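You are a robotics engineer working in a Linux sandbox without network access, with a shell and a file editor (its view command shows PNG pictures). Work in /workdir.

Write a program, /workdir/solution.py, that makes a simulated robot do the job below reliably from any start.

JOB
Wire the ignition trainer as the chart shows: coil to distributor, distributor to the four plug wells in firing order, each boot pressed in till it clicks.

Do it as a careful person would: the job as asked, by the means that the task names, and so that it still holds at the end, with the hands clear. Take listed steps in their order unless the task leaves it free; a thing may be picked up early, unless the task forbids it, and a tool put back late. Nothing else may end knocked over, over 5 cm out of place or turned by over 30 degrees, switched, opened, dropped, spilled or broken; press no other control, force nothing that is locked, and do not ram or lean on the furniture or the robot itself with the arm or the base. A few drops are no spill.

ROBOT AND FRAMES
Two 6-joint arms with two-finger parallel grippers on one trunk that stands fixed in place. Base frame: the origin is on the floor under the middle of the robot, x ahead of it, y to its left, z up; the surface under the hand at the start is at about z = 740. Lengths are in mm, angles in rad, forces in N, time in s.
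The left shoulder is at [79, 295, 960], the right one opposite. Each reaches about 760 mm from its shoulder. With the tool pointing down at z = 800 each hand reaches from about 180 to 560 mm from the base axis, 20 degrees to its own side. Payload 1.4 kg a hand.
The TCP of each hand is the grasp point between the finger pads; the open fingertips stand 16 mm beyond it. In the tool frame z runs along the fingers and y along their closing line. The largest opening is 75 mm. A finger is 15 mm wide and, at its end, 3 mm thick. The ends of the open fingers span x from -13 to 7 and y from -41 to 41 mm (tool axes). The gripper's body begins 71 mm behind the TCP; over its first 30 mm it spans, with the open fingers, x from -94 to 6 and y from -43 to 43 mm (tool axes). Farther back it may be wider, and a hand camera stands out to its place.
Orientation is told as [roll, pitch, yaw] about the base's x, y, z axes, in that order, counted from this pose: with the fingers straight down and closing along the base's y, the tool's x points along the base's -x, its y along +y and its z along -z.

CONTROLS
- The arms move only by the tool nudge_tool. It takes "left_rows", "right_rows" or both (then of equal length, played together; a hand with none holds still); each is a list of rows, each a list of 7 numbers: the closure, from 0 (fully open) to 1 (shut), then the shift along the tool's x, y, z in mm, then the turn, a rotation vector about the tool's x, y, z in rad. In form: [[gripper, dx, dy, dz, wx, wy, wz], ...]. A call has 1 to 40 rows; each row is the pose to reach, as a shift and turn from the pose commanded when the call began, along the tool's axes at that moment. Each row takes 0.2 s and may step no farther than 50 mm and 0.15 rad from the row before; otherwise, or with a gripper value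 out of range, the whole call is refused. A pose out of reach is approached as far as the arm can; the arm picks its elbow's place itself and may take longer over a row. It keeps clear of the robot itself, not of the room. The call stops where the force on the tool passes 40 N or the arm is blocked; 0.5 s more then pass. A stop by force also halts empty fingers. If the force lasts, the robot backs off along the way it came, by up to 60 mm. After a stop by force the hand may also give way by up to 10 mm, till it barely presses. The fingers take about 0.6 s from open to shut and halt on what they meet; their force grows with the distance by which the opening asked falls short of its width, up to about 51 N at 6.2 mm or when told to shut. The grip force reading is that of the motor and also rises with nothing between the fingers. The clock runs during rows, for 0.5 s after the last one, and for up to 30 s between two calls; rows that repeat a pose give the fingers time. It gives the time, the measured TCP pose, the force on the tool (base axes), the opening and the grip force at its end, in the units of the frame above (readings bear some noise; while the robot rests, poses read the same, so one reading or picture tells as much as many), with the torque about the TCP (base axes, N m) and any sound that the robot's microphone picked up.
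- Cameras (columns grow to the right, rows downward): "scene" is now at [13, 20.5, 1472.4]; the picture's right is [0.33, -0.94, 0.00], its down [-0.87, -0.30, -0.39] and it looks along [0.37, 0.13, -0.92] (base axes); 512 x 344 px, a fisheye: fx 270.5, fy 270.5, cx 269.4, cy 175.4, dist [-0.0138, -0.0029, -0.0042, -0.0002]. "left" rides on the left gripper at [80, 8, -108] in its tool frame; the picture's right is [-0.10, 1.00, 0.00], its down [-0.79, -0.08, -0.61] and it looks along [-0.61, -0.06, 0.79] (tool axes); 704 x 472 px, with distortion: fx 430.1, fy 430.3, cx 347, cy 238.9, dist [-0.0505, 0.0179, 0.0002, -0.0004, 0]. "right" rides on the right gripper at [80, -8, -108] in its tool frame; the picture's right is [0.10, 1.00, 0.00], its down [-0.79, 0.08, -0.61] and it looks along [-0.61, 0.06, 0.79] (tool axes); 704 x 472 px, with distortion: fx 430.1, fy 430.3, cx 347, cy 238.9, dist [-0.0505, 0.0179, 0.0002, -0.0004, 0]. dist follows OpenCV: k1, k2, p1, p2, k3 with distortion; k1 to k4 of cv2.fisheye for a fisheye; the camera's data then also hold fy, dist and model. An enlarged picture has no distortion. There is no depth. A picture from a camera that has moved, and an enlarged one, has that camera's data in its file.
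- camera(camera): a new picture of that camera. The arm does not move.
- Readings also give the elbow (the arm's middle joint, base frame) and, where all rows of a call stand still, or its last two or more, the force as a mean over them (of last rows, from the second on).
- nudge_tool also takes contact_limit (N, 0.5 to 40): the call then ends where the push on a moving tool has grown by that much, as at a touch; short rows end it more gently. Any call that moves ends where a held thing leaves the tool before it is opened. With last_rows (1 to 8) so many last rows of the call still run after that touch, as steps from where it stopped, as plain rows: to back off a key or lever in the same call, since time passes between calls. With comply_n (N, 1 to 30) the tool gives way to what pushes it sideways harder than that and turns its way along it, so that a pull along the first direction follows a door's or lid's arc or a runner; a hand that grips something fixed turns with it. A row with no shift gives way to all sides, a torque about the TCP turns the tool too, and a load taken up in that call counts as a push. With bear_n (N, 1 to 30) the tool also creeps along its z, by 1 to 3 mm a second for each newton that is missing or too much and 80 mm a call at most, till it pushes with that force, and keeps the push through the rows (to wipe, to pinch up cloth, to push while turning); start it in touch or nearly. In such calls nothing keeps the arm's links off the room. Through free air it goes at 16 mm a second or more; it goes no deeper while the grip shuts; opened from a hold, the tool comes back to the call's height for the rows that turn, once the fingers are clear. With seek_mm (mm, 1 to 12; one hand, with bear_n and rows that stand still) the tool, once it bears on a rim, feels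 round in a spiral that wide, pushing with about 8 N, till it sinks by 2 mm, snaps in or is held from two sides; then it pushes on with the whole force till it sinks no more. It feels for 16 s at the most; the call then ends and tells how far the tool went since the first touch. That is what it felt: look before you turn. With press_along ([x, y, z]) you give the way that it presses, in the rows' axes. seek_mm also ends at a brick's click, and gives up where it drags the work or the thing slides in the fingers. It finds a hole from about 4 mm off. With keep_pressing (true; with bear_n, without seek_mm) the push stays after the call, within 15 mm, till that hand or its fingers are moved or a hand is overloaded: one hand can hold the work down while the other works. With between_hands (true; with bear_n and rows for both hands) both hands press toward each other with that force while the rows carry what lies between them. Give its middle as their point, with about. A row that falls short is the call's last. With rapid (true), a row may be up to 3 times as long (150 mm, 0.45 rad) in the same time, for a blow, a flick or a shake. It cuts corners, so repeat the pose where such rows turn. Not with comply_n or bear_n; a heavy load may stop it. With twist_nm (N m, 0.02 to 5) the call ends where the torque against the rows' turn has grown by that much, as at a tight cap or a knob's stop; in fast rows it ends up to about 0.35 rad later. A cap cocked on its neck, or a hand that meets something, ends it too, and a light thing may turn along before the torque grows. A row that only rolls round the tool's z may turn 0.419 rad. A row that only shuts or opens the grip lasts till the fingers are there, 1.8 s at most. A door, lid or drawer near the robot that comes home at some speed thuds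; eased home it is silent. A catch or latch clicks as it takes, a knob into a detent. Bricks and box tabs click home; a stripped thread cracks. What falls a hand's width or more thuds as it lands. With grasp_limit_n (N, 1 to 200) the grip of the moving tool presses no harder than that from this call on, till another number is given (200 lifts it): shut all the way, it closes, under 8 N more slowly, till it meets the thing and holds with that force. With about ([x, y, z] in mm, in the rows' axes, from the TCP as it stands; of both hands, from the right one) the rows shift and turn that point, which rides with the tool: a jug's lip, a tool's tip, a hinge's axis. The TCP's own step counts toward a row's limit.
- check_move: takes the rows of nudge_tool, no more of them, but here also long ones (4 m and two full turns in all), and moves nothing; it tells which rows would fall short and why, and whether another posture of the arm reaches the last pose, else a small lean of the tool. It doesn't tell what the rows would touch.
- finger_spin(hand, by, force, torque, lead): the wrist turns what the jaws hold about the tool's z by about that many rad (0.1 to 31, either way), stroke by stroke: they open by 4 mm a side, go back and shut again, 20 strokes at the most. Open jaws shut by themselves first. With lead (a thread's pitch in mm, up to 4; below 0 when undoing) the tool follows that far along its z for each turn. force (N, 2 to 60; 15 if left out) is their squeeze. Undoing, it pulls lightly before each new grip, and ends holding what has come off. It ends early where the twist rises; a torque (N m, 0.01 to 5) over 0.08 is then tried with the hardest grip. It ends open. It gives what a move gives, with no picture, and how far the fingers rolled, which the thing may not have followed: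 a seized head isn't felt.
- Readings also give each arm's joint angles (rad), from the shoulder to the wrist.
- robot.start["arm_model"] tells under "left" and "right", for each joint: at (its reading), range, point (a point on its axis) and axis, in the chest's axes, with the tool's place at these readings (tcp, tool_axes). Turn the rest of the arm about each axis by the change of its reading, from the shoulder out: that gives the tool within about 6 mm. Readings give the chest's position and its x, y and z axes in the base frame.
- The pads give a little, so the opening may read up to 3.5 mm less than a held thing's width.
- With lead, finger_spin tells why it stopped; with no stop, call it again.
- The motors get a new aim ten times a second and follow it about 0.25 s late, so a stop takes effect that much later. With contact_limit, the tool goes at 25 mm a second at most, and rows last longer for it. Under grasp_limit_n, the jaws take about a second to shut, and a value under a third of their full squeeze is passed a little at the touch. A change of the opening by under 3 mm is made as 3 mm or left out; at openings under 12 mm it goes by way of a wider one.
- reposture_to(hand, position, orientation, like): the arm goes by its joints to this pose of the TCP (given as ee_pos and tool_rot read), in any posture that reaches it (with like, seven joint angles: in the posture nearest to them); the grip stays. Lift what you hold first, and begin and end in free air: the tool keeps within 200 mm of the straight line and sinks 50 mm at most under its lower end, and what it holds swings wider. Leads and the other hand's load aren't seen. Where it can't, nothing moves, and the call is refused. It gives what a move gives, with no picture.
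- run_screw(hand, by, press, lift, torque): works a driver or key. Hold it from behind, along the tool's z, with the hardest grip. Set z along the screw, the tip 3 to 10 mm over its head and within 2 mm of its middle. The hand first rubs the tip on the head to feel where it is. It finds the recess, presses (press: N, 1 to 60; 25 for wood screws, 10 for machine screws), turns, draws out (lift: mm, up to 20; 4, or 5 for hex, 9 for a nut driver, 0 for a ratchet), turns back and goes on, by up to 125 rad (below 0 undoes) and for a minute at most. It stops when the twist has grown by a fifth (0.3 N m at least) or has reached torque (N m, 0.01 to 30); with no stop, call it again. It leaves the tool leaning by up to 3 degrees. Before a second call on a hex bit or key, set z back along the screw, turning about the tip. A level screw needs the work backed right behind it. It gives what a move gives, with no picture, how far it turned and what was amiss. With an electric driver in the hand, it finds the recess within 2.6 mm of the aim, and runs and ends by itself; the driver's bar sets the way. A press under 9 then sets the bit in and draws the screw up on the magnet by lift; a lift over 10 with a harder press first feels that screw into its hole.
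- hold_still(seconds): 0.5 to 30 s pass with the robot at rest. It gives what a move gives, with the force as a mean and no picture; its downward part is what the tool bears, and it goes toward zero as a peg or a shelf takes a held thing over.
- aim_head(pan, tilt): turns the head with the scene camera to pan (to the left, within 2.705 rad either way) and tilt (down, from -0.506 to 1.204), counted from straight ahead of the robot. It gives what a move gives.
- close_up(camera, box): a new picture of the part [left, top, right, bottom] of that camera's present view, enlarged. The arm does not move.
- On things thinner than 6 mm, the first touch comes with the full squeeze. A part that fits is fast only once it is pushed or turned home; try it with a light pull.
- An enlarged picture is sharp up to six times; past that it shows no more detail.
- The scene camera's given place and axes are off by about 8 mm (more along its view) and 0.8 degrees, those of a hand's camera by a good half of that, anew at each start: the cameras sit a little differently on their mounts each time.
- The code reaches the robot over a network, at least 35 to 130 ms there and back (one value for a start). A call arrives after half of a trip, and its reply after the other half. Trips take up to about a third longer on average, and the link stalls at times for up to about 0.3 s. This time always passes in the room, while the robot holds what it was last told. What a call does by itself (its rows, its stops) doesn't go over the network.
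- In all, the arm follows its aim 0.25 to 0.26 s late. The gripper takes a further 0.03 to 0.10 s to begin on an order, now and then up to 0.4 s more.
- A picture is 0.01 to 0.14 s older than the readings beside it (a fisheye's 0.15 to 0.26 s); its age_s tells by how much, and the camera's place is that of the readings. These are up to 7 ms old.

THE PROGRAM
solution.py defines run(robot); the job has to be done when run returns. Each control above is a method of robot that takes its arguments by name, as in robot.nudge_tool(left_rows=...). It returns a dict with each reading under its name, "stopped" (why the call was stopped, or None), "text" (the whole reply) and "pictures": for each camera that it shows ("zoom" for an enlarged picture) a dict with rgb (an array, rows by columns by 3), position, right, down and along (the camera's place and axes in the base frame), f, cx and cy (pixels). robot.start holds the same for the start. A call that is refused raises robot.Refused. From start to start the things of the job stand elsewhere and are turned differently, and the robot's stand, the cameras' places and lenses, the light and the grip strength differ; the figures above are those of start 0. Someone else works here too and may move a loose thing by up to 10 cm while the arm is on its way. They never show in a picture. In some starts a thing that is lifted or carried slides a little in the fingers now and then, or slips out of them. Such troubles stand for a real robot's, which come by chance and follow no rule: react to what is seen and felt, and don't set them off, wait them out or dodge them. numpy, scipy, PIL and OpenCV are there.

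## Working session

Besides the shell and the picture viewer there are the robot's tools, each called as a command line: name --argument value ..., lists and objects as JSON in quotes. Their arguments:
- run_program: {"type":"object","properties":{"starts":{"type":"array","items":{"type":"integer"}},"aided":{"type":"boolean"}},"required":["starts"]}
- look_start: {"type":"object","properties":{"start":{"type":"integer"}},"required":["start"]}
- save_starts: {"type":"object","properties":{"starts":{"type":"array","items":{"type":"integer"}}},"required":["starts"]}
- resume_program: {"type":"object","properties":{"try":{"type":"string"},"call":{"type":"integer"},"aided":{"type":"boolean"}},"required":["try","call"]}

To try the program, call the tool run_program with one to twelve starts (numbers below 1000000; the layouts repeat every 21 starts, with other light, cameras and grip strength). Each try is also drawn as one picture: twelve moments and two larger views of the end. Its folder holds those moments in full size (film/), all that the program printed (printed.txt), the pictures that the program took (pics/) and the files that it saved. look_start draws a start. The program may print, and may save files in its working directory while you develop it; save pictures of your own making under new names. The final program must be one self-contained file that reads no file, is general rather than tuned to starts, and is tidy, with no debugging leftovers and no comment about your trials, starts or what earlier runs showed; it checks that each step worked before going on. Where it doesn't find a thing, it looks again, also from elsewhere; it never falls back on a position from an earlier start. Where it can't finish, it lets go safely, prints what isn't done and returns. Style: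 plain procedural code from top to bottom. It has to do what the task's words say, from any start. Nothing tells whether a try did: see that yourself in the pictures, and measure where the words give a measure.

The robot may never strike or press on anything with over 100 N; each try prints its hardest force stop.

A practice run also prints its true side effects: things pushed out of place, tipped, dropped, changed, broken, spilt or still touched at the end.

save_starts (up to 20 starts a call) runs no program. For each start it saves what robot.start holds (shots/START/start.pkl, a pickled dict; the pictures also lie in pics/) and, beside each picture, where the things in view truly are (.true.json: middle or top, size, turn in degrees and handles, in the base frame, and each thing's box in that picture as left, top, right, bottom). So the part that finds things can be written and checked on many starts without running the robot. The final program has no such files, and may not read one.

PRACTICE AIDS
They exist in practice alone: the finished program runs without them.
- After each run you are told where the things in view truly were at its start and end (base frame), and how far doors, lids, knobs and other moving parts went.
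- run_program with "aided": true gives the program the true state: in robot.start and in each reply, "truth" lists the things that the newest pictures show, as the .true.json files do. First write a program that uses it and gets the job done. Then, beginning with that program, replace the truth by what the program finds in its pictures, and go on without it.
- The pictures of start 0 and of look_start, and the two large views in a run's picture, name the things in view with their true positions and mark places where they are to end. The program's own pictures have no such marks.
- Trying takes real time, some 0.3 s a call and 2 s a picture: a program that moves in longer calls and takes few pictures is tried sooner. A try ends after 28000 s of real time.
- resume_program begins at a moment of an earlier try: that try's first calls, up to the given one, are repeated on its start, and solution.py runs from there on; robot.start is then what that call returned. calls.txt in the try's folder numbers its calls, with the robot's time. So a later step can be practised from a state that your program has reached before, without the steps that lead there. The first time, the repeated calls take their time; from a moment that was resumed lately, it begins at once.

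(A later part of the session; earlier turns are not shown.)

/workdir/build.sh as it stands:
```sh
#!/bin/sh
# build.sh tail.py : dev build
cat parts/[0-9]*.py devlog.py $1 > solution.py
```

```bash
cd /workdir && cat full.sh && ./full.sh && cat parts/70_plug* && cat parts/25_hand*
```

```text
#!/bin/sh
cat > tail.py <<EOT
def main(robot):
    do_job(new_job(_Spy(robot)))
EOT
./build.sh tail.py; python -m py_compile solution.py


# ---------------------------------------------------------------- plugging in

# For each socket, in the trainer's frame: the azimuth at which the hand fits between the other
# boots, and the place (x, y from the socket) from which it comes in.
WAYS_IN = {"coil": (-0.7, 0, 0), "centre": (0.8, 0, 0),
           "tower 1": (-0.65, -20, 15), "well 1": (0.9, -16, -20),
           "tower 3": (-0.6, -33, 23), "well 3": (0.7, -31, -26),
           "tower 4": (-0.72, -71, 63), "well 4": (0.5, -35, -19),
           "tower 2": (0.78, -100, -68), "well 2": (0.6, -58, -40)}
LOOKS_FARTHER = {"short": 0.0, "long": 2.3}  # than it is, a held boot's tip to the hand camera


def mouth_of(job, socket):
    return to_world(job.site, SOCKETS[socket])


def way_into(job, socket):
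    return heading(WAYS_IN[socket][0] + job.site.yaw)


def entry_of(job, socket, near=0.0):
    """From the socket to the place from which it is come at, or to one at least so near to the robot."""
    x, y = WAYS_IN[socket][1:]
    return job.site.axes @ (min(x - near / 5, -near), y, 0)


def plug_pose(job, hand, socket, up, shift=0.0, lean=0.0):
    """The tool's pose with the held boot upright and its tip so far above the socket, after a shift.

    With a lean, the boot's back is tipped toward the hand."""
    held, way = job.arms[hand].held, way_into(job, socket)
    R = turn(lean * np.cross(way, UP)) @ holding_axes(held, -UP, way)
    return mouth_of(job, socket) + up * UP + shift - R @ held.tip, R


def ready_pose(job, hand, socket):
    """The tool's pose with the held boot upright in front of the trainer, ready for its socket."""
    if hand == "left" and socket == LEADS[PASSED_ON][1]:
        R = holding_axes(job.arms[hand].held, -UP, heading(-1.1))
        return to_world(job.site, (-140, -100, 835)) - R @ job.arms[hand].held.tip, R
    return plug_pose(job, hand, socket, 55, entry_of(job, socket, 110))


def carry(job, poses):
    """Take the hands, with a lead, to these poses together."""
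    if not follow(job, {hand: [reach(job, hand, *pose)[0]] for hand, pose in poses.items()}, 20, ease=4):
        raise Trouble("the arms were stopped while carrying a lead")


def sight(job, hand, doubt=0.0):
    """Measure the hand against the trainer, and the held boot in the hand while the socket cannot hide its tip.

    With a doubt (mm) about the hand's place, both are measured afresh. Tells whether the socket was made out."""
    arm, mouth, afresh = job.arms[hand], mouth_of(job, job.arms[hand].socket), doubt > 0
    arm.cov[10:13, 10:13] += doubt ** 2 * np.eye(3)
    pictures = held_pictures(job, hand, afresh)
    if afresh or held_boot(job, hand).tip[2] > mouth[2] + 2.5:
        measure_held(job, hand, pictures, afresh)
    pictures = [without_boot(job, hand, picture) for picture in pictures]
    edges_for = partial(trainer_outline, job.site, seated=job.seated, target=arm.socket)
    cam, errors, cov, fit = learn_from(hand, pictures, edges_for, arm.errors, arm.cov, 4 if afresh else 1)
    before = held_boot(job, hand).tip  # dev
    if fit > 0.4:
        if afresh:
            arm.errors, arm.cov = errors, cov
        place, axes = mount(hand, arm.errors)
        tip = cam["position"] + axes @ (arm.held.tip - place) @ camera_axes(cam)
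        arm.errors[10:13] += tip - held_boot(job, hand).tip
    edges = edges_for(cam["position"])
    own = support([(placed(pictures[-1], cam["position"], camera_axes(cam)), edges[size(edges[:, 0] - mouth) < 22])], 2)
    log("trainer", fit, own, held_boot(job, hand).tip - before, keep=(placed(pictures[-1], cam["position"], camera_axes(cam)), edges, held_boot(job, hand)))
    return fit > 0.4 and own > 0.45


def tip_slopes(job, hand):
    """How the held boot's tip moves with each joint."""
    p, R, points, axes = chain(hand, posture(job, hand))
    return np.cross(axes, p + R @ job.arms[hand].held.tip - points)


def turn_joints(job, hand, turns, spot):
    """Turn some joints by a little, while the aims of the others stay as they are.

    As long as the held boot's tip is clear above the spot, their slack is followed."""
    arm, before = job.arms[hand], readings(job, hand)
    count = int(np.abs(turns).max() / 0.012) + 1
    rows = before + arm.slack[:, 0] + np.minimum(np.arange(1, count + 4) / count, 1)[:, None] * turns
    rows[:-1] += arm.slack[:, 1] * np.sign(turns)
    rows = np.where(np.abs(turns) < 0.0016, arm.aim, rows)
    if send(job, {hand: rows}) and held_boot(job, hand).tip[2] > spot[2] + 0.7:
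        learn_slack(arm, before, rows, readings(job, hand))


def turns_to(job, hand, goal):
    """The turns of the shoulder and the wrist that bring the held boot's tip to a goal nearby."""
    turns, joints = np.zeros(6), [1, 3, 4]
    turns[joints] = np.linalg.solve(tip_slopes(job, hand)[joints].T, goal - held_boot(job, hand).tip)
    return turns


def move_tip(job, hand, spot, up):
    """With the shoulder alone, bring the held boot's tip to a height over the spot."""
    rise = spot[2] + up - held_boot(job, hand).tip[2]
    turn_joints(job, hand, np.eye(6)[1] * rise / tip_slopes(job, hand)[1, 2], spot)


def aim_tip(job, hand, spot):
    """Turn the wrist till the shoulder alone can lower the tip onto the spot. Tells by how much it was off."""
    misses = []
    for _ in range(5):
        turns = turns_to(job, hand, spot) * (0, 0, 0, 1, 1, 0)
        shift = turns @ tip_slopes(job, hand)
        misses.append(size(shift))
        if held_boot(job, hand).tip[2] + min(shift[2], 0) < spot[2] + 2:
            move_tip(job, hand, spot, 5 - min(shift[2], 0))
        elif misses[-1] > 0.7:
            turn_joints(job, hand, turns, spot)
        else:
            break
    log("aim", np.array(misses))
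    return misses[0]


def find_bore(job, hand, spot):
    """Lower the held boot's tip at the spot, step by step where cords drag on the hand. Tells if it sank in."""
    aim_tip(job, hand, spot)
    for _ in range(2):
        sight(job, hand); where(job, hand, job.arms[hand].socket, "low")
        if aim_tip(job, hand, spot) < 1.5:
            break
    move_tip(job, hand, spot, -7)
    pushes = 1
    for _ in range(28):
        sight(job, hand); where(job, hand, job.arms[hand].socket, "down")
        miss = held_boot(job, hand).tip - spot
        if miss[2] < -0.6:
            return size(miss[:2]) < 6
        pushes = pushes + 1 if size(miss[:2]) < 1.1 + 0.15 * miss[2] else 0
        if pushes > 2 and miss[2] < 0.7:
            break
        down = 0.5 if not pushes else 5 if miss[2] > 0.7 else 5 * pushes
        turn_joints(job, hand, turns_to(job, hand, spot + (miss[2] - down) * UP), spot)
    return False


def wind_up(job, hand, socket, up, force, shift=0.0, lean=0.0):
    """Aim the upright boot at a height over its socket's mouth, and for a moment wind the joints
    up so that they push it straight down with this force (or pull it, below zero)."""
    arm = job.arms[hand]
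    q = reach(job, hand, *plug_pose(job, hand, socket, up, shift, lean))[0]
    rest = q - misreading(hand, q - misreading(hand, q, arm.errors), arm.errors) + arm.slack[:, 0]
    wound = rest - force * tip_slopes(job, hand)[:, 2] / 1000 / JOINT_STIFFNESS
    rise = np.linspace(arm.aim, wound, 2 + int(abs(force) / 1.5))[1:]
    fall = np.linspace(wound, rest, 3 + int(rows_between(hand, wound, rest, 32)))
    send(job, {hand: np.vstack([rise, wound, fall])})


def press_home(job, hand, socket, shift):
    """Press the boot whose tip is in the bore till it clicks: harder, and then tipped a little, if it sticks."""
    job.heard.discard("snap")
    for force, lean in ((20, 0), (26, 0), (26, 0.07), (26, -0.07)):
        wind_up(job, hand, socket, -BOOTS[job.arms[hand].held.kind][0], force, shift, lean); where(job, hand, socket, f"F{force}")
        if "snap" in job.heard:
            return True
        miss = held_boot(job, hand).tip - mouth_of(job, socket)
        if size(miss[:2]) > 10 or force > 20 and miss[2] > -4:
            break
        if miss[2] < -4:
            shift = miss * (1, 1, 0)
    return False


def pull_out(job, hand, socket):
    """Draw the held boot out of its socket."""
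    for force in (4, 10, 16, 22, 28):
        wind_up(job, hand, socket, 8, -force)
        log("pulled", force, held_boot(job, hand).tip - mouth_of(job, socket))
        if held_boot(job, hand).tip[2] > mouth_of(job, socket)[2]:
            job.seated.discard(socket)
            job.heard.discard("pop")
            return
    raise Trouble(f"the boot does not come out of {socket}")


def plug(job, hand, socket):
    """Find the socket's bore with the held boot's tip, and press the boot in till it clicks."""
    mouth, way = mouth_of(job, socket), way_into(job, socket)
    bias = LOOKS_FARTHER[job.arms[hand].held.kind]
    carry(job, {hand: plug_pose(job, hand, socket, 28, entry_of(job, socket))})
    job.arms[hand].socket = socket
    glide(job, hand, *plug_pose(job, hand, socket, 26))
    if settle(job, hand, *plug_pose(job, hand, socket, 20), 5, 3) > 10:
        raise Trouble(f"the {hand} hand is held back from {socket}")
    sight(job, hand, 4); where(job, hand, socket, "above")
    for misses, beyond in enumerate(bias + np.array([0, 0, -1.2, 1.2, -2.4, 2.4])):
        for up, doubt in ((9, 1.5 + misses), (13, 4)):
            glide(job, hand, *plug_pose(job, hand, socket, up, (2 + bias) * way), 10)
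            made_out = sight(job, hand, doubt); where(job, hand, socket, "hover")
            if made_out:
                break
        settle(job, hand, *plug_pose(job, hand, socket, 6, (1.5 + beyond) * way), 2, 2)
        if not find_bore(job, hand, mouth + beyond * way):
            move_tip(job, hand, mouth, 7)
        elif press_home(job, hand, socket, beyond * way):
            job.seated.add(socket)
            return
        else:
            pull_out(job, hand, socket)
    job.arms[hand].failures += 1
    raise Trouble(f"a boot does not go into {socket}")


def check_sockets(job):
    """Look whether the boots still stand in their sockets. A pop that was heard counts till all were seen."""
    for hand in SIDE:
        if not job.arms[hand].held:
            park(job, hand)
    eye = scene_picture(job)["position"]
    balls = np.vstack([arm_balls(job, hand, posture(job, hand))[0] for hand in SIDE])
    mouths = {socket: mouth_of(job, socket) for socket in sorted(job.seated)}
    in_view = {socket: mouth for socket, mouth in mouths.items()
               if size(np.cross(balls - mouth, unit(eye - mouth))).min() > 60}
    if len(in_view) == len(mouths):
        job.heard.discard("pop")
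    for socket, mouth in in_view.items():
        cam, side = scene_picture(job, mouth), unit(np.cross(UP, mouth - eye))
        body = np.array([[mouth + up * UP + aside * side for up in range(2, 23, 4)] for aside in range(-6, 7, 3)])
        r, g, b = np.moveaxis(sample(cam["tones"], project(cam, body)), -1, 0)
        rubber = (np.abs(r - g) < 0.3) & (np.max([r, g, b], 0) < np.percentile(cam["tones"].max(2), 65) - 0.35)
        log("socket", socket, np.mean(rubber | (r - g > 1) | (b - r > 0.5)))
        if np.mean(rubber | (r - g > 1) | (b - r > 0.5)) < 0.45:
            print(f"The boot has come out of {socket}.")
            job.seated.discard(socket)


def withdraw(job, hand):
    """Take the hand back from the socket at which it is, the way that it came."""
    arm = job.arms[hand]
    socket, arm.socket = arm.socket, None
    if socket and arm.held:
        glide(job, hand, *plug_pose(job, hand, socket, 28))
        glide(job, hand, *plug_pose(job, hand, socket, 28, entry_of(job, socket)))
    elif socket:
        (p, R), entry = tool_pose(job, hand), entry_of(job, socket, 30)
        for share in (0.33, 0.66, 1):
            glide(job, hand, p + share * entry, R, free=False)
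            log("back", tool_pose(job, hand)[0] - p - share * entry, job.reply[hand + "_contact_force"])
    arm.errors, arm.cov = (part.copy() for part in arm.calibration)


# ---------------------------------------------------------------- the hand and its camera

# A finger, in tool axes and outward from its inner face: its ridge on the camera's side and the
# slanting edge of its inner face.
FINGER_RIDGE = np.array([(6.5, 3, 16), (6.5, 4, 8), (6.5, 5.6, 0), (6.5, 6.7, -8), (6.5, 12.7, -24),
                         (6.5, 19.5, -40)])
FINGER_SLANT = np.array([(-4.9, 0, 16), (-8.4, 0, 12), (-14.1, 0, 6), (-20.2, 0, -2), (-29.1, 0, -16),
                         (-41.2, 0, -34)])


def mount(hand, errors=np.zeros(19)):
    """The hand camera's place and axes in the tool's frame."""
    s = SIDE[hand]
    along = unit([-0.609, -0.06 * s, 0.791])
    right = across(np.array([-0.0975 * s, 0.995, 0]), along)
    axes = np.array([right, np.cross(along, right), along])
    return np.array([79.8, 7.8 * s, -108]) + errors[13:16], axes @ turn(errors[16:19]).T


def joints_at_picture(hand, picture):
    place, axes = mount(hand)
    R = camera_axes(picture).T @ axes
    return solve(hand, picture["position"] - R @ place, R)[0]


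def hand_camera(hand, picture, errors):
    """The picture with the place and axes that its camera truly had, by the error model."""
    p, R = true_tool(hand, picture["joints"], errors)
    place, axes = mount(hand, errors)
    return placed(picture, p + R @ place, axes @ R.T)


def finger_outline(opening):
    parts = []
    for s in (1, -1):
        ridge, slant = ((edge + (0, opening / 2, 0)) * (1, s, 1) for edge in (FINGER_RIDGE, FINGER_SLANT))
        parts += [line(a, b, s * Y, DARK, 4) for a, b in itertools.pairwise(ridge)]
        parts += [line(a, b, (UP - X) / 2 - s * Y, DARK, 4) for a, b in itertools.pairwise(slant)]
        parts.append(line(ridge[0] - 2.7 * s * Y, ridge[0] - 0.5 * s * Y, UP, DARK, 4))
    return np.concatenate(parts)


def blotted(cam, bodies, rim):
    """A mask of what convex bodies, given by their corners, hide from the camera."""
    mask = np.zeros(cam["rgb"].shape[:2], np.uint8)
    for corners in bodies:
        hull = cv2.convexHull(np.clip(project(cam, corners), -9000, 9000).astype(np.int32))
        cv2.fillConvexPoly(mask, hull, 1)
        cv2.polylines(mask, [hull], True, 1, rim)
    return mask


def finger_bodies(opening):
    """The fingers, slice by slice, in the tool's frame."""
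    ridge = np.vstack([FINGER_RIDGE, (6.5, 27, -64)])
    bodies = []
    for s, (a, b) in itertools.product((1, -1), itertools.pairwise(ridge)):
        corners = [corner for x, y, z in (a, b) for corner in
                   ((x, y, z), (x, 0, z), (np.interp(z, (-64, -2, 16), (-62, -20.2, -4.9)), 0, z))]
        bodies.append((np.array(corners) + (0, opening / 2, 0)) * (1, s, 1))
    return bodies + [np.array(list(itertools.product((7, -94), (-70, 70), (-56, -66))))]


def find_mount(hand, picture, opening, errors, cov):
    """Refine the camera's mount from the fingers in its picture; also tell how well they fit."""
    edges, picture = finger_outline(opening), dict(picture, hidden=0 * picture["hidden"])

    def views_of(values):
        return [(placed(picture, *mount(hand, np.r_[errors[:13], values])), edges)]

    start = search(views_of, errors[13:], cov[13:, 13:])[0]
    values, spread, fit = adjust(views_of, errors[13:], cov[13:, 13:], start, (5, 3, 2))
    errors, cov = np.r_[errors[:13], values], cov.copy()
    cov[13:, 13:] = spread + np.diag([0.3] * 3 + [0.002] * 3) ** 2
    return errors, cov, fit


PICTURE_NOISE = np.diag([0.8] * 3 + [0.004] * 3) ** 2  # of a camera's pose, beyond the error model


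def learn_from(hand, pictures, edges_for, errors, cov, tries=1):
    """Fit a hand's pictures from one place to outlines in the world, and let the error model follow.

    Gives the fitted camera, the new errors and their covariance, and the fit's support."""
    def change_from(cam, values):
        other = hand_camera(hand, pictures[0], values)
        return np.r_[other["position"] - cam["position"], turn_of(camera_axes(other).T @ camera_axes(cam))]

    def views_of(values):
        moved = nudged_camera(cam, values)
        return [(placed(picture, moved["position"], camera_axes(moved)), edges) for picture in pictures]

    cam = hand_camera(hand, pictures[0], errors)
    J = np.stack([change_from(cam, errors + d) for d in np.diag(0.01 * ARM_SPREAD)], 1) / (0.01 * ARM_SPREAD)
    S = J @ cov @ J.T + PICTURE_NOISE
    edges, fits = edges_for(cam["position"]), []
    for start in [search(views_of, np.zeros(6), S, seed=seed)[0] for seed in range(tries)]:
        edges = edges_for(cam["position"] + start[:3])
        fits.append(adjust(views_of, np.zeros(6), S, start, (6, 4, 2.5, 2), 0.8))
    change, spread, fit = max(fits, key=lambda fit: fit[2] - 0.005 * fit[0] @ np.linalg.solve(S, fit[0]))
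    gain = cov @ J.T @ np.linalg.inv(S)
    learnt = errors + gain @ change
    learnt += gain @ (J @ (learnt - errors) - change_from(cam, learnt))
    return nudged_camera(cam, change), learnt, cov - gain @ (S - spread) @ gain.T, fit
```

run_program --starts '[1001]'

```text
start 1001: the program ran to its end; ended at 1475 s after 763 calls; force stops 1, the hardest at 40 N; side effects: none; picture: runs/063_start1001/film.png
truly, at the start (base frame, mm): blue coil lead middle [442.0, 176.0, 745.0]; short boot middle [462.0, 322.0, 749.0], turned -7.0 degrees; short boot middle [422.0, 29.0, 749.0], turned 172.0 degrees; shortest red lead middle [405.0, -303.0, 747.0]; short boot middle [416.0, -135.0, 749.0], turned -5.0 degrees; long boot middle [385.0, -480.0, 749.0], turned 176.0 degrees; short red lead middle [360.0, -109.0, 750.0]; short boot middle [388.0, 99.0, 749.0], turned -2.0 degrees; long boot middle [274.0, -311.0, 749.0], turned 152.0 degrees; long red lead middle [365.0, 35.0, 744.0]; short boot middle [372.0, 308.0, 749.0], turned 0.0 degrees; long boot middle [358.0, -248.0, 749.0], turned 178.0 degrees; longest red lead middle [321.0, -119.0, 744.0]; short boot middle [300.0, 203.0, 749.0], turned 172.0 degrees; long boot middle [342.0, -451.0, 749.0], turned 4.0 degrees
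truly, at the end (base frame, mm): blue coil lead middle [427.0, -43.0, 749.0]; short boot middle [436.0, -182.0, 749.0], turned 159.0 degrees; short boot middle [366.0, 89.0, 750.0], turned 42.0 degrees; shortest red lead middle [405.0, -303.0, 747.0]; short boot middle [416.0, -135.0, 749.0], turned -5.0 degrees; long boot middle [385.0, -480.0, 749.0], turned 176.0 degrees; short red lead middle [363.0, -109.0, 748.0]; short boot middle [407.0, 98.0, 749.0], turned 173.0 degrees; long boot middle [283.0, -316.0, 750.0], turned -37.0 degrees; long red lead middle [356.0, 37.0, 744.0]; short boot middle [374.0, 308.0, 749.0], turned -8.0 degrees; long boot middle [359.0, -246.0, 749.0], turned 2.0 degrees; longest red lead middle [321.0, -119.0, 744.0]; short boot middle [300.0, 203.0, 749.0], turned 169.0 degrees; long boot middle [342.0, -451.0, 749.0], turned 5.0 degrees; thermostat carton middle [375.0, 585.0, 754.0], turned -84.0 degrees
truly, parts that move: brown kit box left front ear turns from 90 (shut) to 0 (open) degrees: -0 at the start, -0 to -0 on the way, -0 at the end; brown kit box inner wall turns from 90 (shut) to 0 (open) degrees: -0 at the start, -0 to -0 on the way, -0 at the end; brown kit box left side turns from 90 (shut) to 0 (open) degrees: 0 at the start, 0 to 0 on the way, 0 at the end
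Setback: a boot does not go into coil.
Setback: a boot does not go into coil.
Setback: the left hand has to take its boot anew.
Setback: the left hand has missed a boot.
Setback: the left hand has missed a boot.
Setback: the left hand has missed a boot.
Setback: the left hand has missed a boot.
Setback: a hanging boot was lost from view.
Setback: the left hand has missed a boot.
Setback: the left hand has missed a boot.
Setback: the left hand has missed a boot.
Setback: the left hand has missed a boot.
Setback: the left hand has missed a boot.
Setback: the left hand has missed a boot.
Setback: the left hand has missed a boot.
Setback: the left hand has missed a boot.
Setback: a hanging boot does not come to rest.
Setback: the left hand has missed a boot.
Setback: the left hand has missed a boot.
Setback: the left hand has missed a boot.
Not done: coil lead, lead 1, lead 3, lead 4, lead 2.
```

```bash
cd /workdir && sed -n 1,110p runs/063_start1001/log.txt | cut -c1-200
```

```text
   8 trainer [542.33  76.07  -0.     0.03  -0.01  -2.38   0.     0.    -0.  ] 0.96 [k0]
  10 mount left [ 6.78  0.42 -7.26] 0.97 
  11 view left 0.93 [-5.69 14.02  7.15] [k1]
  13 view left 0.88 [ 1.82 -5.76 -2.86] [k2]
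  15 view left 0.88 [2.83 6.32 0.76] [k3]
  17 view left 0.69 [-5.75  4.92 -5.31] [k4]
  17 no view left (-20, 60, 790) 
  20 mount right [ 2.67 -0.89  2.26] 0.99 
  21 view right 0.97 [-3.83  4.6   0.96] [k5]
  23 view right 0.9 [ 0.14  0.13 -0.6 ] [k6]
  25 view right 0.82 [-0.08 -1.1   0.5 ] [k7]
  27 view right 0.8 [-2.02 -2.47 -0.97] [k8]
  29 view right 0.93 [-0.44  0.71 -0.64] [k9]
  30 CHECKPOINT cal 
  30 STEP coil lead [] 67.5 
  30 CHECKPOINT begind30 
  35 survey ['l0.9:11.0', 'l0.7:31.0', 'l0.9:41.0', 'l0.7:20.6', 's0.8:d1.0', 's0.8:11.0', 's0.8:21.0', 's0.8:d1.0', 's0.7:41.0', 's0.7:31.0', 'l0.4:20.4'] {'3': 1, '4': 1} [k10]
  35 option left short [415.59  11.61 749.  ] 1.07 2.98 1.0 0.8 0.3 
  35 option left short [415.59  11.61 749.  ] 1.57 11.27 1.0 0.8 0.3 
  35 option left short [415.59  11.61 749.  ] -1.57 11.58 1.0 0.8 0.3 
  35 option right short [415.59  11.61 749.  ] 1.57 13.92 1.0 0.8 0.3 
  35 option left short [462.77 345.99 749.02] 1.07 3.23 1.0 0.79 0.33 
  35 option left short [462.77 345.99 749.02] 1.57 10.82 1.0 0.79 0.33 
  35 option left short [462.77 345.99 749.02] -1.57 11.82 1.0 0.79 0.33 
  38 lying left 0.98 [-5.85  5.2  -3.89] [-0.14 -0.99  0.01] [-0.14 -0.99 -0.  ] [k11]
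  41 at grip [-1.62 -1.89 -6.94] [ 0.01 -0.   -0.01] 
  42 opening 10.2 51.2 
  43 STEP coil lead ['left'] 87.3 
  44 hoist 0.15 [ 368.29  198.87 1007.04] [-0.03 -0.48 -0.88] [ 0.13  0.04 -0.99] 0.3 
  44 haul 0.0 41.47 33.32 [ 33.32 149.47] 0.13 
  48 held left 0.94 [34.13 -0.68 28.51] 63.21 -0.02 0.34 10.2 [k12]
  48 grip left 11.27 8.24 
  51 spot 0.85 [ 2.55  6.18 -2.32] [-0.02 -0.49 -0.87] [k13]
  53 spot 1.0 [ 1.87 -3.65  2.45] [-0.03 -0.48 -0.88] [k14]
  53 hanging 0.0 116.9 
  55 spot 1.0 [ 1.62 -3.61  2.41] [-0.02 -0.48 -0.88] [k15]
  55 hanging 0.13 118.3 
  57 spot 1.0 [ 1.61 -3.6   2.35] [-0.02 -0.48 -0.88] [k16]
  57 hanging 0.17 119.7 
  57 final [360.41   2.56 870.08] [-0.02 -0.48 -0.88] 
  60 at grip [ 1.58  0.58 -2.25] [0. 0. 0.] 
  61 opening 10.6 51.0 
  63 held right 0.97 [24.93 -0.05 24.49] 67.4 -0.0 0.34 10.6 [k17]
  63 grip right 14.11 -2.99 
  63 STEP coil lead ['left', 'right'] 127.4 
  66 held right 0.93 [25.07 -0.1  24.25] 67.59 -0.0 0.34 10.6 [k18]
  66 grip right 13.91 -2.88 
  66 CHECKPOINT frontcentre 
  71 held right 0.92 [24.99 -0.15 24.34] 67.61 -0.01 0.0 16.2 [k19]
  71 trainer 0.65 0.47 [-1.49 -2.09 -2.06] [k20]
  71   centre above [-1.17 -0.6  21.57] tilt [ 0.4 -0.2] wind [  1   3   6 -12   3   5] droop [  0   1   5 -14  -1   3] 140 
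  74 held right 0.95 [24.94 -0.13 24.44] 67.54 -0.01 -0.01 16.5 [k21]
  74 trainer 0.75 0.75 [ 0.56 -1.28 -1.4 ] [k22]
  74   centre hover [0.95 0.05 7.74] tilt [ 0.4 -0.2] wind [-1  4 -7  0  2  6] droop [ 0  2 -3 -3  0  4] 142 
  79 aim [0.83 0.73 1.12 1.82 1.88] 
  80 held right 1.0 [24.95 -0.06 24.43] 67.51 -0.01 -0.01 16.5 
  80 trainer 0.61 0.73 [-0.4   0.35  0.08] [k23]
  80   centre low [1.58 0.15 8.54] tilt [ 0.6 -0.2] wind [-1  4 -6 -3  5  6] droop [ 0  2 -3 -4  3  4] 150 
  80 aim [0.52] 
  82 trainer 0.8 0.98 [0.32 0.48 0.09] [k24]
  82   centre down [ 0.42 -0.05 -1.96] tilt [-0.3 -0. ] wind [-1 10 -6  1  3  4] droop [ 0  2 -3 -4  3  4] 152 
  83   ! nudge_tool stopped in row 14 (right hand): the force on the tool passed its limit at 40 N (the readings are from after the stop); the commanded pose is now the measured one ['heard: snap', 's
  85   centre F20 [  0.68   0.74 -12.73] tilt [ 0.1 -0.2] wind [ 1  0  3 -3  3  1] droop [ 0  2 -3 -4  3  4] 158 
  86 [k25]
  89 back [ 1.91 -1.18  0.45] [-2.7, -1.9, 0.5] 
  90 back [ 0.78 -1.18 -3.42] [1.4, 0.8, -0.5] 
  91 back [ 1.06  0.82 -1.9 ] [3.9, 3.0, -1.7] 
  91 STEP coil lead ['left'] 165.2 
  94 held left 0.94 [34.79 -0.14 26.95] 63.26 -0.0 0.35 10.2 [k26]
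  94 grip left 9.42 8.95 
  94 CHECKPOINT frontcoil 
  99 held left 0.88 [34.74 -0.26 27.02] 63.1 -0.01 0.01 16.2 [k27]
  99 trainer 0.74 0.79 [ 6.6  -9.29 -4.32] [k28]
  99   coil above [10.89 -2.52 16.66] tilt [ 0.2 -0.1] wind [ 2  3 -4 -7 -8  5] droop [  1   2  -6  -5 -10   2] 173 
 102 held left 0.86 [34.73 -0.28 26.88] 63.06 -0.01 0.0 16.2 [k29]
 102 trainer 0.76 0.87 [ 0.48 -0.35  0.18] [k30]
 102   coil hover [ 4.08  1.53 11.28] tilt [0.5 0.1] wind [ 2  1 -2  1 -8  2] droop [ 1  2 -4 -2 -9  2] 176 
 106 aim [2.97 1.49 1.43 0.06] 
 107 held left 0.84 [34.59 -0.18 27.08] 63.02 -0.0 0.0 16.2 
 107 trainer 0.59 0.63 [ 4.87 -4.3  -0.78] [k31]
 107   coil low [7.55 0.47 3.03] tilt [-0.5  0.1] wind [ 1 -3  2 -3 -8  3] droop [ 1  1 -3 -3 -9  2] 183 
 112 aim [12.87 13.24 13.52  2.08  1.  ] 
 113 held left 0.84 [34.59 -0.19 27.1 ] 63.05 -0.0 0.0 16.2 
 113 trainer 0.46 0.54 [ 5.44 -5.35 -2.07] [k32]
 113   coil low [8.31 0.48 3.6 ] tilt [-2.  -0.3] wind [ 3 -5  1 -2 -9  1] droop [ 1 -5 -3 -1 -8  2] 191 
 117 aim [13.46 14.47  2.39  1.18  0.13] 
 119 trainer 0.33 0.34 [0. 0. 0.] [k33]
 119   coil down [-1.26 -0.92 -5.86] tilt [-4.8 -1.2] wind [  0  -3   0  -3 -12   0] droop [  1  -5  -3  -6 -10   2] 200 
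 120   coil F20 [-17.95  -9.75 -37.7 ] tilt [-4.5 -2.7] wind [  1 -25 -23 -57 -25   1] droop [  1  -5  -3  -6 -10   2] 205 
 121 pulled 4 [ 5.01 -1.23 12.55] 
 124 held left 0.91 [34.68 -0.28 26.92] 63.13 -0.01 0.0 16.2 [k34]
 124 trainer 0.48 0.6 [ 4.87 -4.44 -1.15] [k35]
 124   coil hover [8.75 0.04 7.88] tilt [ 0.1 -0.2] wind [  0  -5  -5   1 -14   1] droop [  1  -5  -4  -2 -12   2] 209 
 130 aim [1.66 1.72 0.77 1.19 1.83] 
 131 held left 0.9 [34.59 -0.21 26.99] 63.14 -0.0 0.0 16.2 
 131 trainer 0.36 0.41 [0. 0. 0.] [k36]
 131   coil low [1.22 0.38 4.99] tilt [-0.2  0. ] wind [  2  -8  -1 -10  -9   3] droop [ 1 -6 -3 -9 -9  2] 218 
 131 aim [0.46] 
 133 trainer 0.35 0.43 [0. 0. 0.] [k37]
 133   coil down [-0.47 -0.67 -4.89] tilt [-1.1 -0.6] wind [ 2 -3 -1 -4 -9  2] droop [ 1 -6 -3 -9 -9  2] 220 
 134   coil F20 [ -6.93  -1.02 -22.81] tilt [-1.3 -0.8] wind [  8 -18 -13 -15  -7   6] droop [ 1 -6 -3 -9 -9  2] 226 
 135   coil F26 [-13.22  -3.36 -24.33] tilt [-1.3 -0.6] wind [  2 -21 -19  -2 -18   2] droop [ 1 -6 -3 -9 -9  2] 232 
 136 pulled 4 [ 7.08  0.84 19.72] 
 139 held left 0.94 [34.6  -0.27 26.99] 63.11 -0.01 0.0 16.2 [k38]
 139 trainer 0.72 0.73 [-12.8   11.11   2.57] [k39]
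 139   coil hover [-15.31   1.59  12.74] tilt [0.3 0.2] wind [  2  -2  -6  -4 -13   2] droop [  1  -5  -4  -7 -10   2] 236 
 142 aim [0.79 0.9  0.26] 
 143 held left 0.84 [34.59 -0.18 27.  ] 63.17 -0.0 0.0 16.2 
 143 trainer 0.62 0.63 [ 4.22 -3.89 -0.66] [k40]
 143   coil low [5.59 0.62 5.  ] tilt [-0.1  0.3] wind [  1  -4  -6 -10 -13   1] droop [  1  -4  -5  -7 -12   1] 242 
```

```bash
cd /workdir && grep -h "mount " runs/05[89]_*/log.txt runs/060_*/log.txt | cut -c1-80 | awk '{$1="";print}' | paste - - ; python kv.py 063_start1001 1 2 3 4; cat kv.py; cat parts/10_base.py
```

```text
 mount left [-2.08 0.82 0.24] 0.98	 mount right [ 0.17 -0.2 6.71] 0.95
 mount left [ 4.89 2.69 -4.03] 0.98	 mount right [ 4.31 -1.49 1.95] 0.97
 mount left [-1.23 -6.49 4.76] 1.0	 mount right [-2.22 -1.04 4.26] 0.97
 mount left [ 2.06 -2.95 -0.76] 0.98	 mount right [-0.63 3.42 3.26] 0.99
 mount left [-8.52 -1.44 3.18] 0.99	 mount right [ 2.69 -0.59 -6.6 ] 0.93
 mount left [ 2.41 -0.72 -0.48] 0.99	 mount right [ 1.1 -2.01 3.29] 0.97
 mount left [4.56 1.51 1.13] 0.91	 mount right [ 2.22 -5.37 -5.63] 0.92
 mount left [8.84 0.52 0.22] 0.98	 mount right [0.06 0.07 1.11] 0.99
 mount left [-0.3 -1.77 6.29] 1.0	 mount right [-2.32 -2.58 4.42] 0.95
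 mount left [ 6.11 0.17 -2.15] 0.99	 mount right [1.27 0.77 4.17] 0.99
 mount left [-4.41 0.01 3.41] 0.99	 mount right [ 1.28 -1.44 1.21] 0.95
 mount left [-1. 2.16 0.86] 0.96	 mount right [-3.72 -0.03 1.67] 0.99
 mount left [ 1.4 0.38 -1.44] 0.98	 mount right [-1.91 0.04 1.8 ] 0.98
 mount left [ 5.58 6.88 -0.17] 0.91	 mount right [ 0.34 -0.91 -8.63] 0.95
 mount left [-3.85 -2.61 -1.67] 0.98	 mount right [ 1.56 -2.7 -1.83] 0.97
 mount left [-2.92 3.18 0.93] 0.95	 mount right [ 0.74 -1.38 -3.79] 0.95
 mount left [ 4.3 -0.68 3.52] 0.98	 mount right [-1.97 -1.29 1.48] 0.97
 mount left [1.55 0.48 4.05] 0.97	 mount right [ 5. 0.09 -8.82] 0.97
 mount left [-0.71 -0.16 -3.65] 0.97	 mount right [-1.04 -2.86 -2.51] 0.97
 mount left [ 6.58 -0.93 -2.56] 0.95	 mount right [-3.82 -2.07 -0.46] 0.95
 mount left [-6.84 0.38 6.59] 0.99	 mount right [0.46 2.34 7.3 ] 0.98
from P import *
import sys
run=glob.glob(f'/workdir/runs/{sys.argv[1]}*')[0]; ims=[]
for k in sys.argv[2:]:
    o=load(f'{run}/k{k}.pkl'); o=o if isinstance(o,(list,tuple)) else [o]
    cams=[c for c in o if isinstance(c,dict)]; rest=[c for c in o if not isinstance(c,dict)]
    for c in cams:
        im=c['rgb'][...,::-1].copy()
        for b in rest:
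            if isinstance(b,np.ndarray): overlay(c,b,1,(0,255,255),im)
            elif b is not None: overlay(c,boot_outline(b,c['position']),1,(0,255,0),im)
        ims.append(label(im,k))
n=len(ims); sheet(ims,min(n,3) if n!=4 else 2,width=600 if n>2 else 704)
"""Wire the ignition trainer: coil to distributor, then the plug leads in firing order.

Lengths are in mm and angles in rad. "World" is the base frame as the scene camera sees the
trainer in it. Each arm's readings are tied to the world by an error model that every picture
of its hand camera refines.
"""
import itertools
from functools import partial
from types import SimpleNamespace

import cv2
import numpy as np
from scipy import ndimage
from scipy.sparse import coo_matrix
from scipy.sparse.csgraph import dijkstra
from scipy.spatial import cKDTree

SIDE = {"left": 1, "right": -1}
OTHER = {"left": "right", "right": "left"}
X, Y, UP = np.eye(3)
TABLE = 740.0

# The trainer in its own frame: origin under the distributor's middle, x away from the robot.
SOCKETS = {
    "coil": (0, 104, 842), "centre": (0, 0, 848),
    "tower 1": (-25, -25, 834), "tower 3": (-25, 25, 834),
    "tower 4": (25, 25, 834), "tower 2": (25, -25, 834),
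    "well 1": (0, -126, 800), "well 2": (0, -214, 800),
    "well 3": (0, -302, 800), "well 4": (0, -390, 800),
}
PLATE = (-72.0, 72.0, -459.7, 153.7, 746.0)  # near, far, right, left, top

# Boots: length and radius of the nose, and whole length without the strain relief.
BOOTS = {"short": (13.0, 4.0, 43.0), "long": (20.0, 5.5, 64.0)}
BOOT_RADIUS = 9.0

# The chart's leads in firing order: the cord's length and the sockets of its left and right end.
LEADS = {
    "coil lead": (240.0, "coil", "centre"),
    "lead 1": (280.0, "tower 1", "well 1"),
    "lead 3": (490.0, "tower 3", "well 3"),
    "lead 4": (590.0, "tower 4", "well 4"),
    "lead 2": (370.0, "tower 2", "well 2"),
}
# The last tower can only be got at from the right, so the left hand passes this lead's end on.
PASSED_ON = "lead 2"
PATIENCE = 100  # steps that are spent on one lead at most; one that fails counts fivefold
MOST_LAID = 4  # times that other leads are laid aside for one lead


# ---------------------------------------------------------------- geometry

def unit(v):
    v = np.asarray(v, float)
    return v / np.maximum(np.linalg.norm(v, axis=-1, keepdims=True), 1e-9)


def size(v):
    return np.linalg.norm(v, axis=-1)


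def turn(w):
    return cv2.Rodrigues(np.asarray(w, float))[0]


def turn_of(R):
    return cv2.Rodrigues(np.ascontiguousarray(R))[0].ravel()


def across(v, axis):
    """The unit part of v that is square to the unit vector axis."""
    return unit(v - axis * np.sum(v * axis, -1, keepdims=True))


def heading(angle):
    return np.stack([np.cos(angle), np.sin(angle), np.zeros_like(angle)], -1)


POINTING_DOWN = np.diag([-1.0, 1.0, -1.0])


def tool_axes(azimuth, tilt):
    """A tool that is swung up from straight down toward the azimuth, its camera underneath."""
    return turn(azimuth * UP) @ turn(-tilt * Y) @ POINTING_DOWN


# ---------------------------------------------------------------- kinematics

JOINT_LOW = np.array([-2.583, -1.535, 0.035, -1.535, 0.035, -2.059])
JOINT_HIGH = np.array([3.019, 2.059, 3.054, 1.535, 3.106, 2.059])
UPPER_ARM, FOREARM, WRIST_LINK = 264.0, 252.24, 74.0
WRIST_TO_TCP = np.array([44.0, 0.0, 166.3])


def about(axis, angle):
    """Rotations about a unit axis by one or many angles."""
    K, angle = np.cross(np.eye(3), axis), np.asarray(angle)[..., None, None]
    return np.eye(3) + np.sin(angle) * K + (1 - np.cos(angle)) * (K @ K)


def chain(hand, q):
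    """The tool's place and axes, and the joints' places and axes, for one or many postures."""
    s, q = SIDE[hand], np.moveaxis(q, -1, 0)
    R = about(UP, -s * q[0])
    p = (60, 300 * s, 960) + 20 * R[..., 0]
    points, axes = [p - 20 * R[..., 0]], [-s * R[..., 2]]
    for angle, link in ((q[1], (0, 0, UPPER_ARM)), (q[2] - np.pi / 2, (245, 0, 60)),
                        (q[3], (WRIST_LINK, 0, 0))):
        points.append(p)
        axes.append(R[..., 1])
        R = R @ about(Y, angle)
        p = p + R @ link
    axes.append(s * R[..., 2])
    R = R @ about(UP, s * (q[4] - np.pi / 2))
    axes.append(-s * R[..., 0])
    R = R @ about(X, -s * q[5]) @ about(Y, np.pi / 2)
    return p + R @ WRIST_TO_TCP, R, np.stack(points + [p, p], -2), np.stack(axes, -2)


def solve(hand, p, R, offsets=0.0):
    """Joint angles for one or many tool poses, and how far (rad) they stay from any limit."""
    s = SIDE[hand]
    x, y, z = R[..., 0], R[..., 1], R[..., 2]
    wrist = p - R @ WRIST_TO_TCP - (60, 300 * s, 960)
    azimuth = np.arctan2(wrist[..., 1], wrist[..., 0])
    out = np.stack([np.cos(azimuth), np.sin(azimuth), 0 * azimuth], -1)
    slope = np.arctan2(z[..., 2], np.sum(z * out, -1))
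    slope = np.where(slope > np.pi / 2, slope - 2 * np.pi, slope)
    swing = np.arcsin(np.clip(np.sum(z * np.cross(UP, out), -1), -1, 1))
    normal = np.cos(slope)[..., None] * UP - np.sin(slope)[..., None] * out
    roll = np.arctan2(np.sum(normal * y, -1), -np.sum(normal * x, -1))
    a = size(wrist[..., :2]) - 20 - WRIST_LINK * np.cos(slope)
    b = wrist[..., 2] - WRIST_LINK * np.sin(slope)
    span, spread = np.hypot(a, b), UPPER_ARM ** 2 - FOREARM ** 2
    upper = np.arctan2(b, a) + np.arccos(np.clip((span + spread / span) / (2 * UPPER_ARM), -1, 1))
    lower = np.arctan2(b, a) - np.arccos(np.clip((span - spread / span) / (2 * FOREARM), -1, 1))
    lower = lower - np.arctan2(60, 245)
    q = np.stack([-s * azimuth, np.pi / 2 - upper, upper - lower, lower - slope,
                  np.pi / 2 + s * swing, -s * roll], -1)
    room = np.minimum(q - offsets - JOINT_LOW, JOINT_HIGH - q + offsets).min(-1)
    return q, np.minimum(room, (UPPER_ARM + FOREARM - span) / 150)


def read_pose(reply, hand):
    roll, pitch, yaw = reply[hand + "_tool_rot"]
    R = turn(yaw * UP) @ turn(pitch * Y) @ turn(roll * X) @ POINTING_DOWN
    return np.array(reply[hand + "_ee_pos"], float), R


# An arm's error model: offsets of the joints, their sag under the links' weight, a shift of the
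# arm's foot, and a shift and turn of the camera on its mount.
ARM_SPREAD = np.r_[[0.03] * 6, 0.002, 0.002, 0.005, 0.005, [9.0] * 3, [4.5, 3.5, 5.5], [0.006] * 3]
LINK_WEIGHTS = np.array([0.0147, 0.0098, 0.0039, 0.0039, 0.0059])  # N m for each mm of lever


def misreading(hand, q, errors):
    """By how much the joints' true angles exceed their readings q."""
    p, R, points, axes = chain(hand, q)
    middles = np.vstack([(points[1:4] + points[2:5]) / 2, points[4], p + R @ (-44, 0, -100)])
    loads = [np.cross(UP, LINK_WEIGHTS[j - 1:] @ (middles[j - 1:] - points[j])) @ axes[j]
             for j in range(1, 5)]
    return errors[:6] + np.r_[0, errors[6:10] * loads, 0]


def true_tool(hand, q, errors):
    """Where the tool is in the world when the joints read q."""
    p, R = chain(hand, q + misreading(hand, q, errors))[:2]
    return p + errors[10:13], R
```

View /workdir/v/m.png

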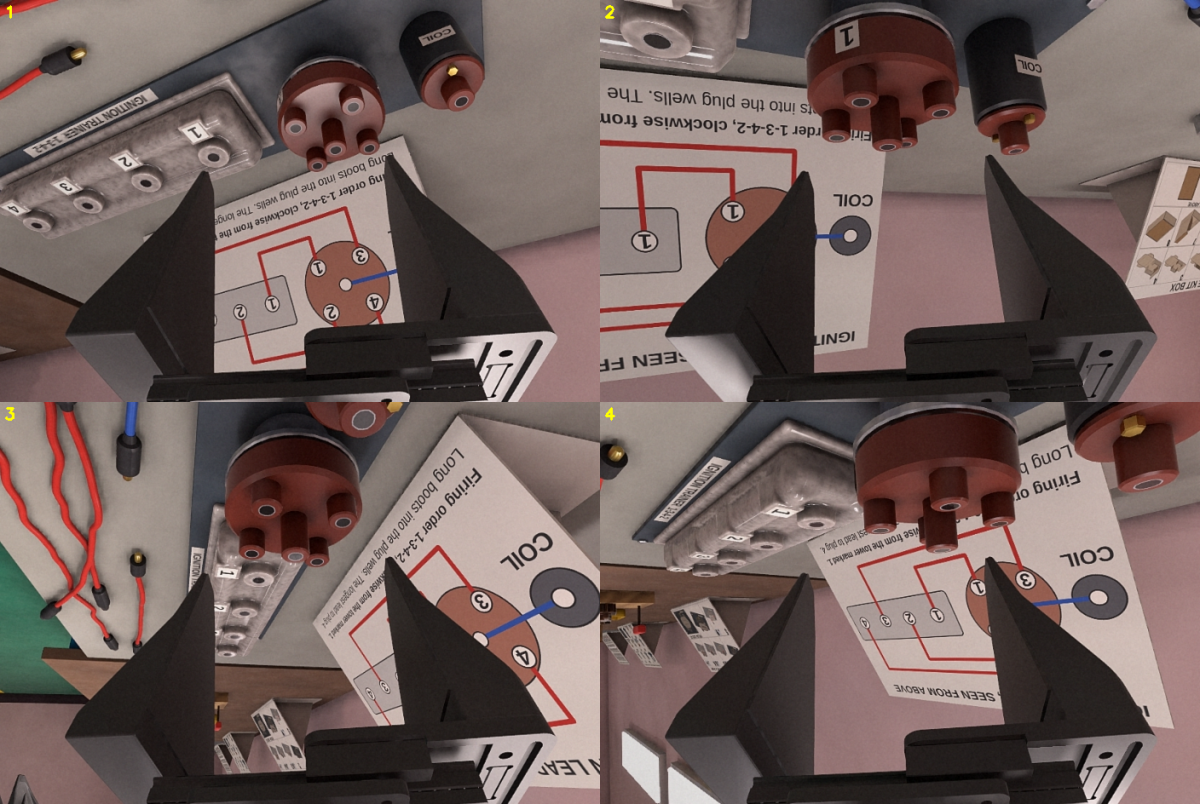

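```bash
cd /workdir && python kv.py 063_start1001 27 28 30 31 33 39; grep -h "view left" runs/060_*/log.txt | cut -c1-60 | awk '{$1="";$2="";$3="";print}' | paste - - - - | cut -c1-170
```

```text
   0.95 [3.69 2.41 2.17] [k1]	   0.87 [ 3.98 -1.51 -1.11] [k2]	   0.88 [1.03 0.55 0.67] [k3]	   0.85 [ 0.71 1.09 -2.74] [k4]
   left (-20, 60, 790)	   0.94 [-14.36 -9.43 -0.66] [k1]	   0.88 [-2.45 0.52 -0.17] [k2]	   0.89 [-1.21 2.17 -1.14] [k3]
   0.86 [-0.84 1.59 -0.06] [k4]	   0.86 [ 0.39 -1.06 -0.59] [k5]	   0.94 [ 2.07 -0.53 0.9 ] [k1]	   0.88 [ 2.49 0.39 -2.65] [k2]
   0.86 [ 0.19 -0.5 1.93] [k3]	   0.82 [ 0.54 2.48 -1.32] [k4]	   0.8 [ 1.37 -1.91 1.54] [k5]	   0.94 [5.78 3.92 3.56] [k1]
   0.91 [ 3.82 -0.5 -0.92] [k2]	   0.9 [-0.58 -2.56 0.1 ] [k3]	   0.85 [ 0.71 0.61 -1.36] [k4]	   0.83 [ 0.01 -1.62 0.11] [k5]
   0.94 [-3.61 -2.33 2.98] [k1]	   0.89 [ 3.32 -0.41 -0.93] [k2]	   0.87 [-0.43 0.61 0.72] [k3]	   0.85 [0.33 0.82 0.05] [k4]
   0.77 [ 0.43 -0.67 -0.73] [k5]	   0.94 [ 2.83 -10.97 -2.91] [k1]	   0.92 [-1.43 1.47 -0.62] [k2]	   0.9 [-0.72 2.71 -0.2 ] [k3]
   0.83 [-0.46 2.27 1.66] [k4]	   0.78 [ 0.6 -0.67 0.63] [k5]	   0.94 [-0.89 -5.22 -2.02] [k1]	   0.91 [-1.43 -0.21 -1.89] [k2]
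   0.87 [0.45 2. 2.33] [k3]	   0.83 [-0.7 3.07 0.56] [k4]	   0.82 [ 1.33 -1.82 0.55] [k5]	
```

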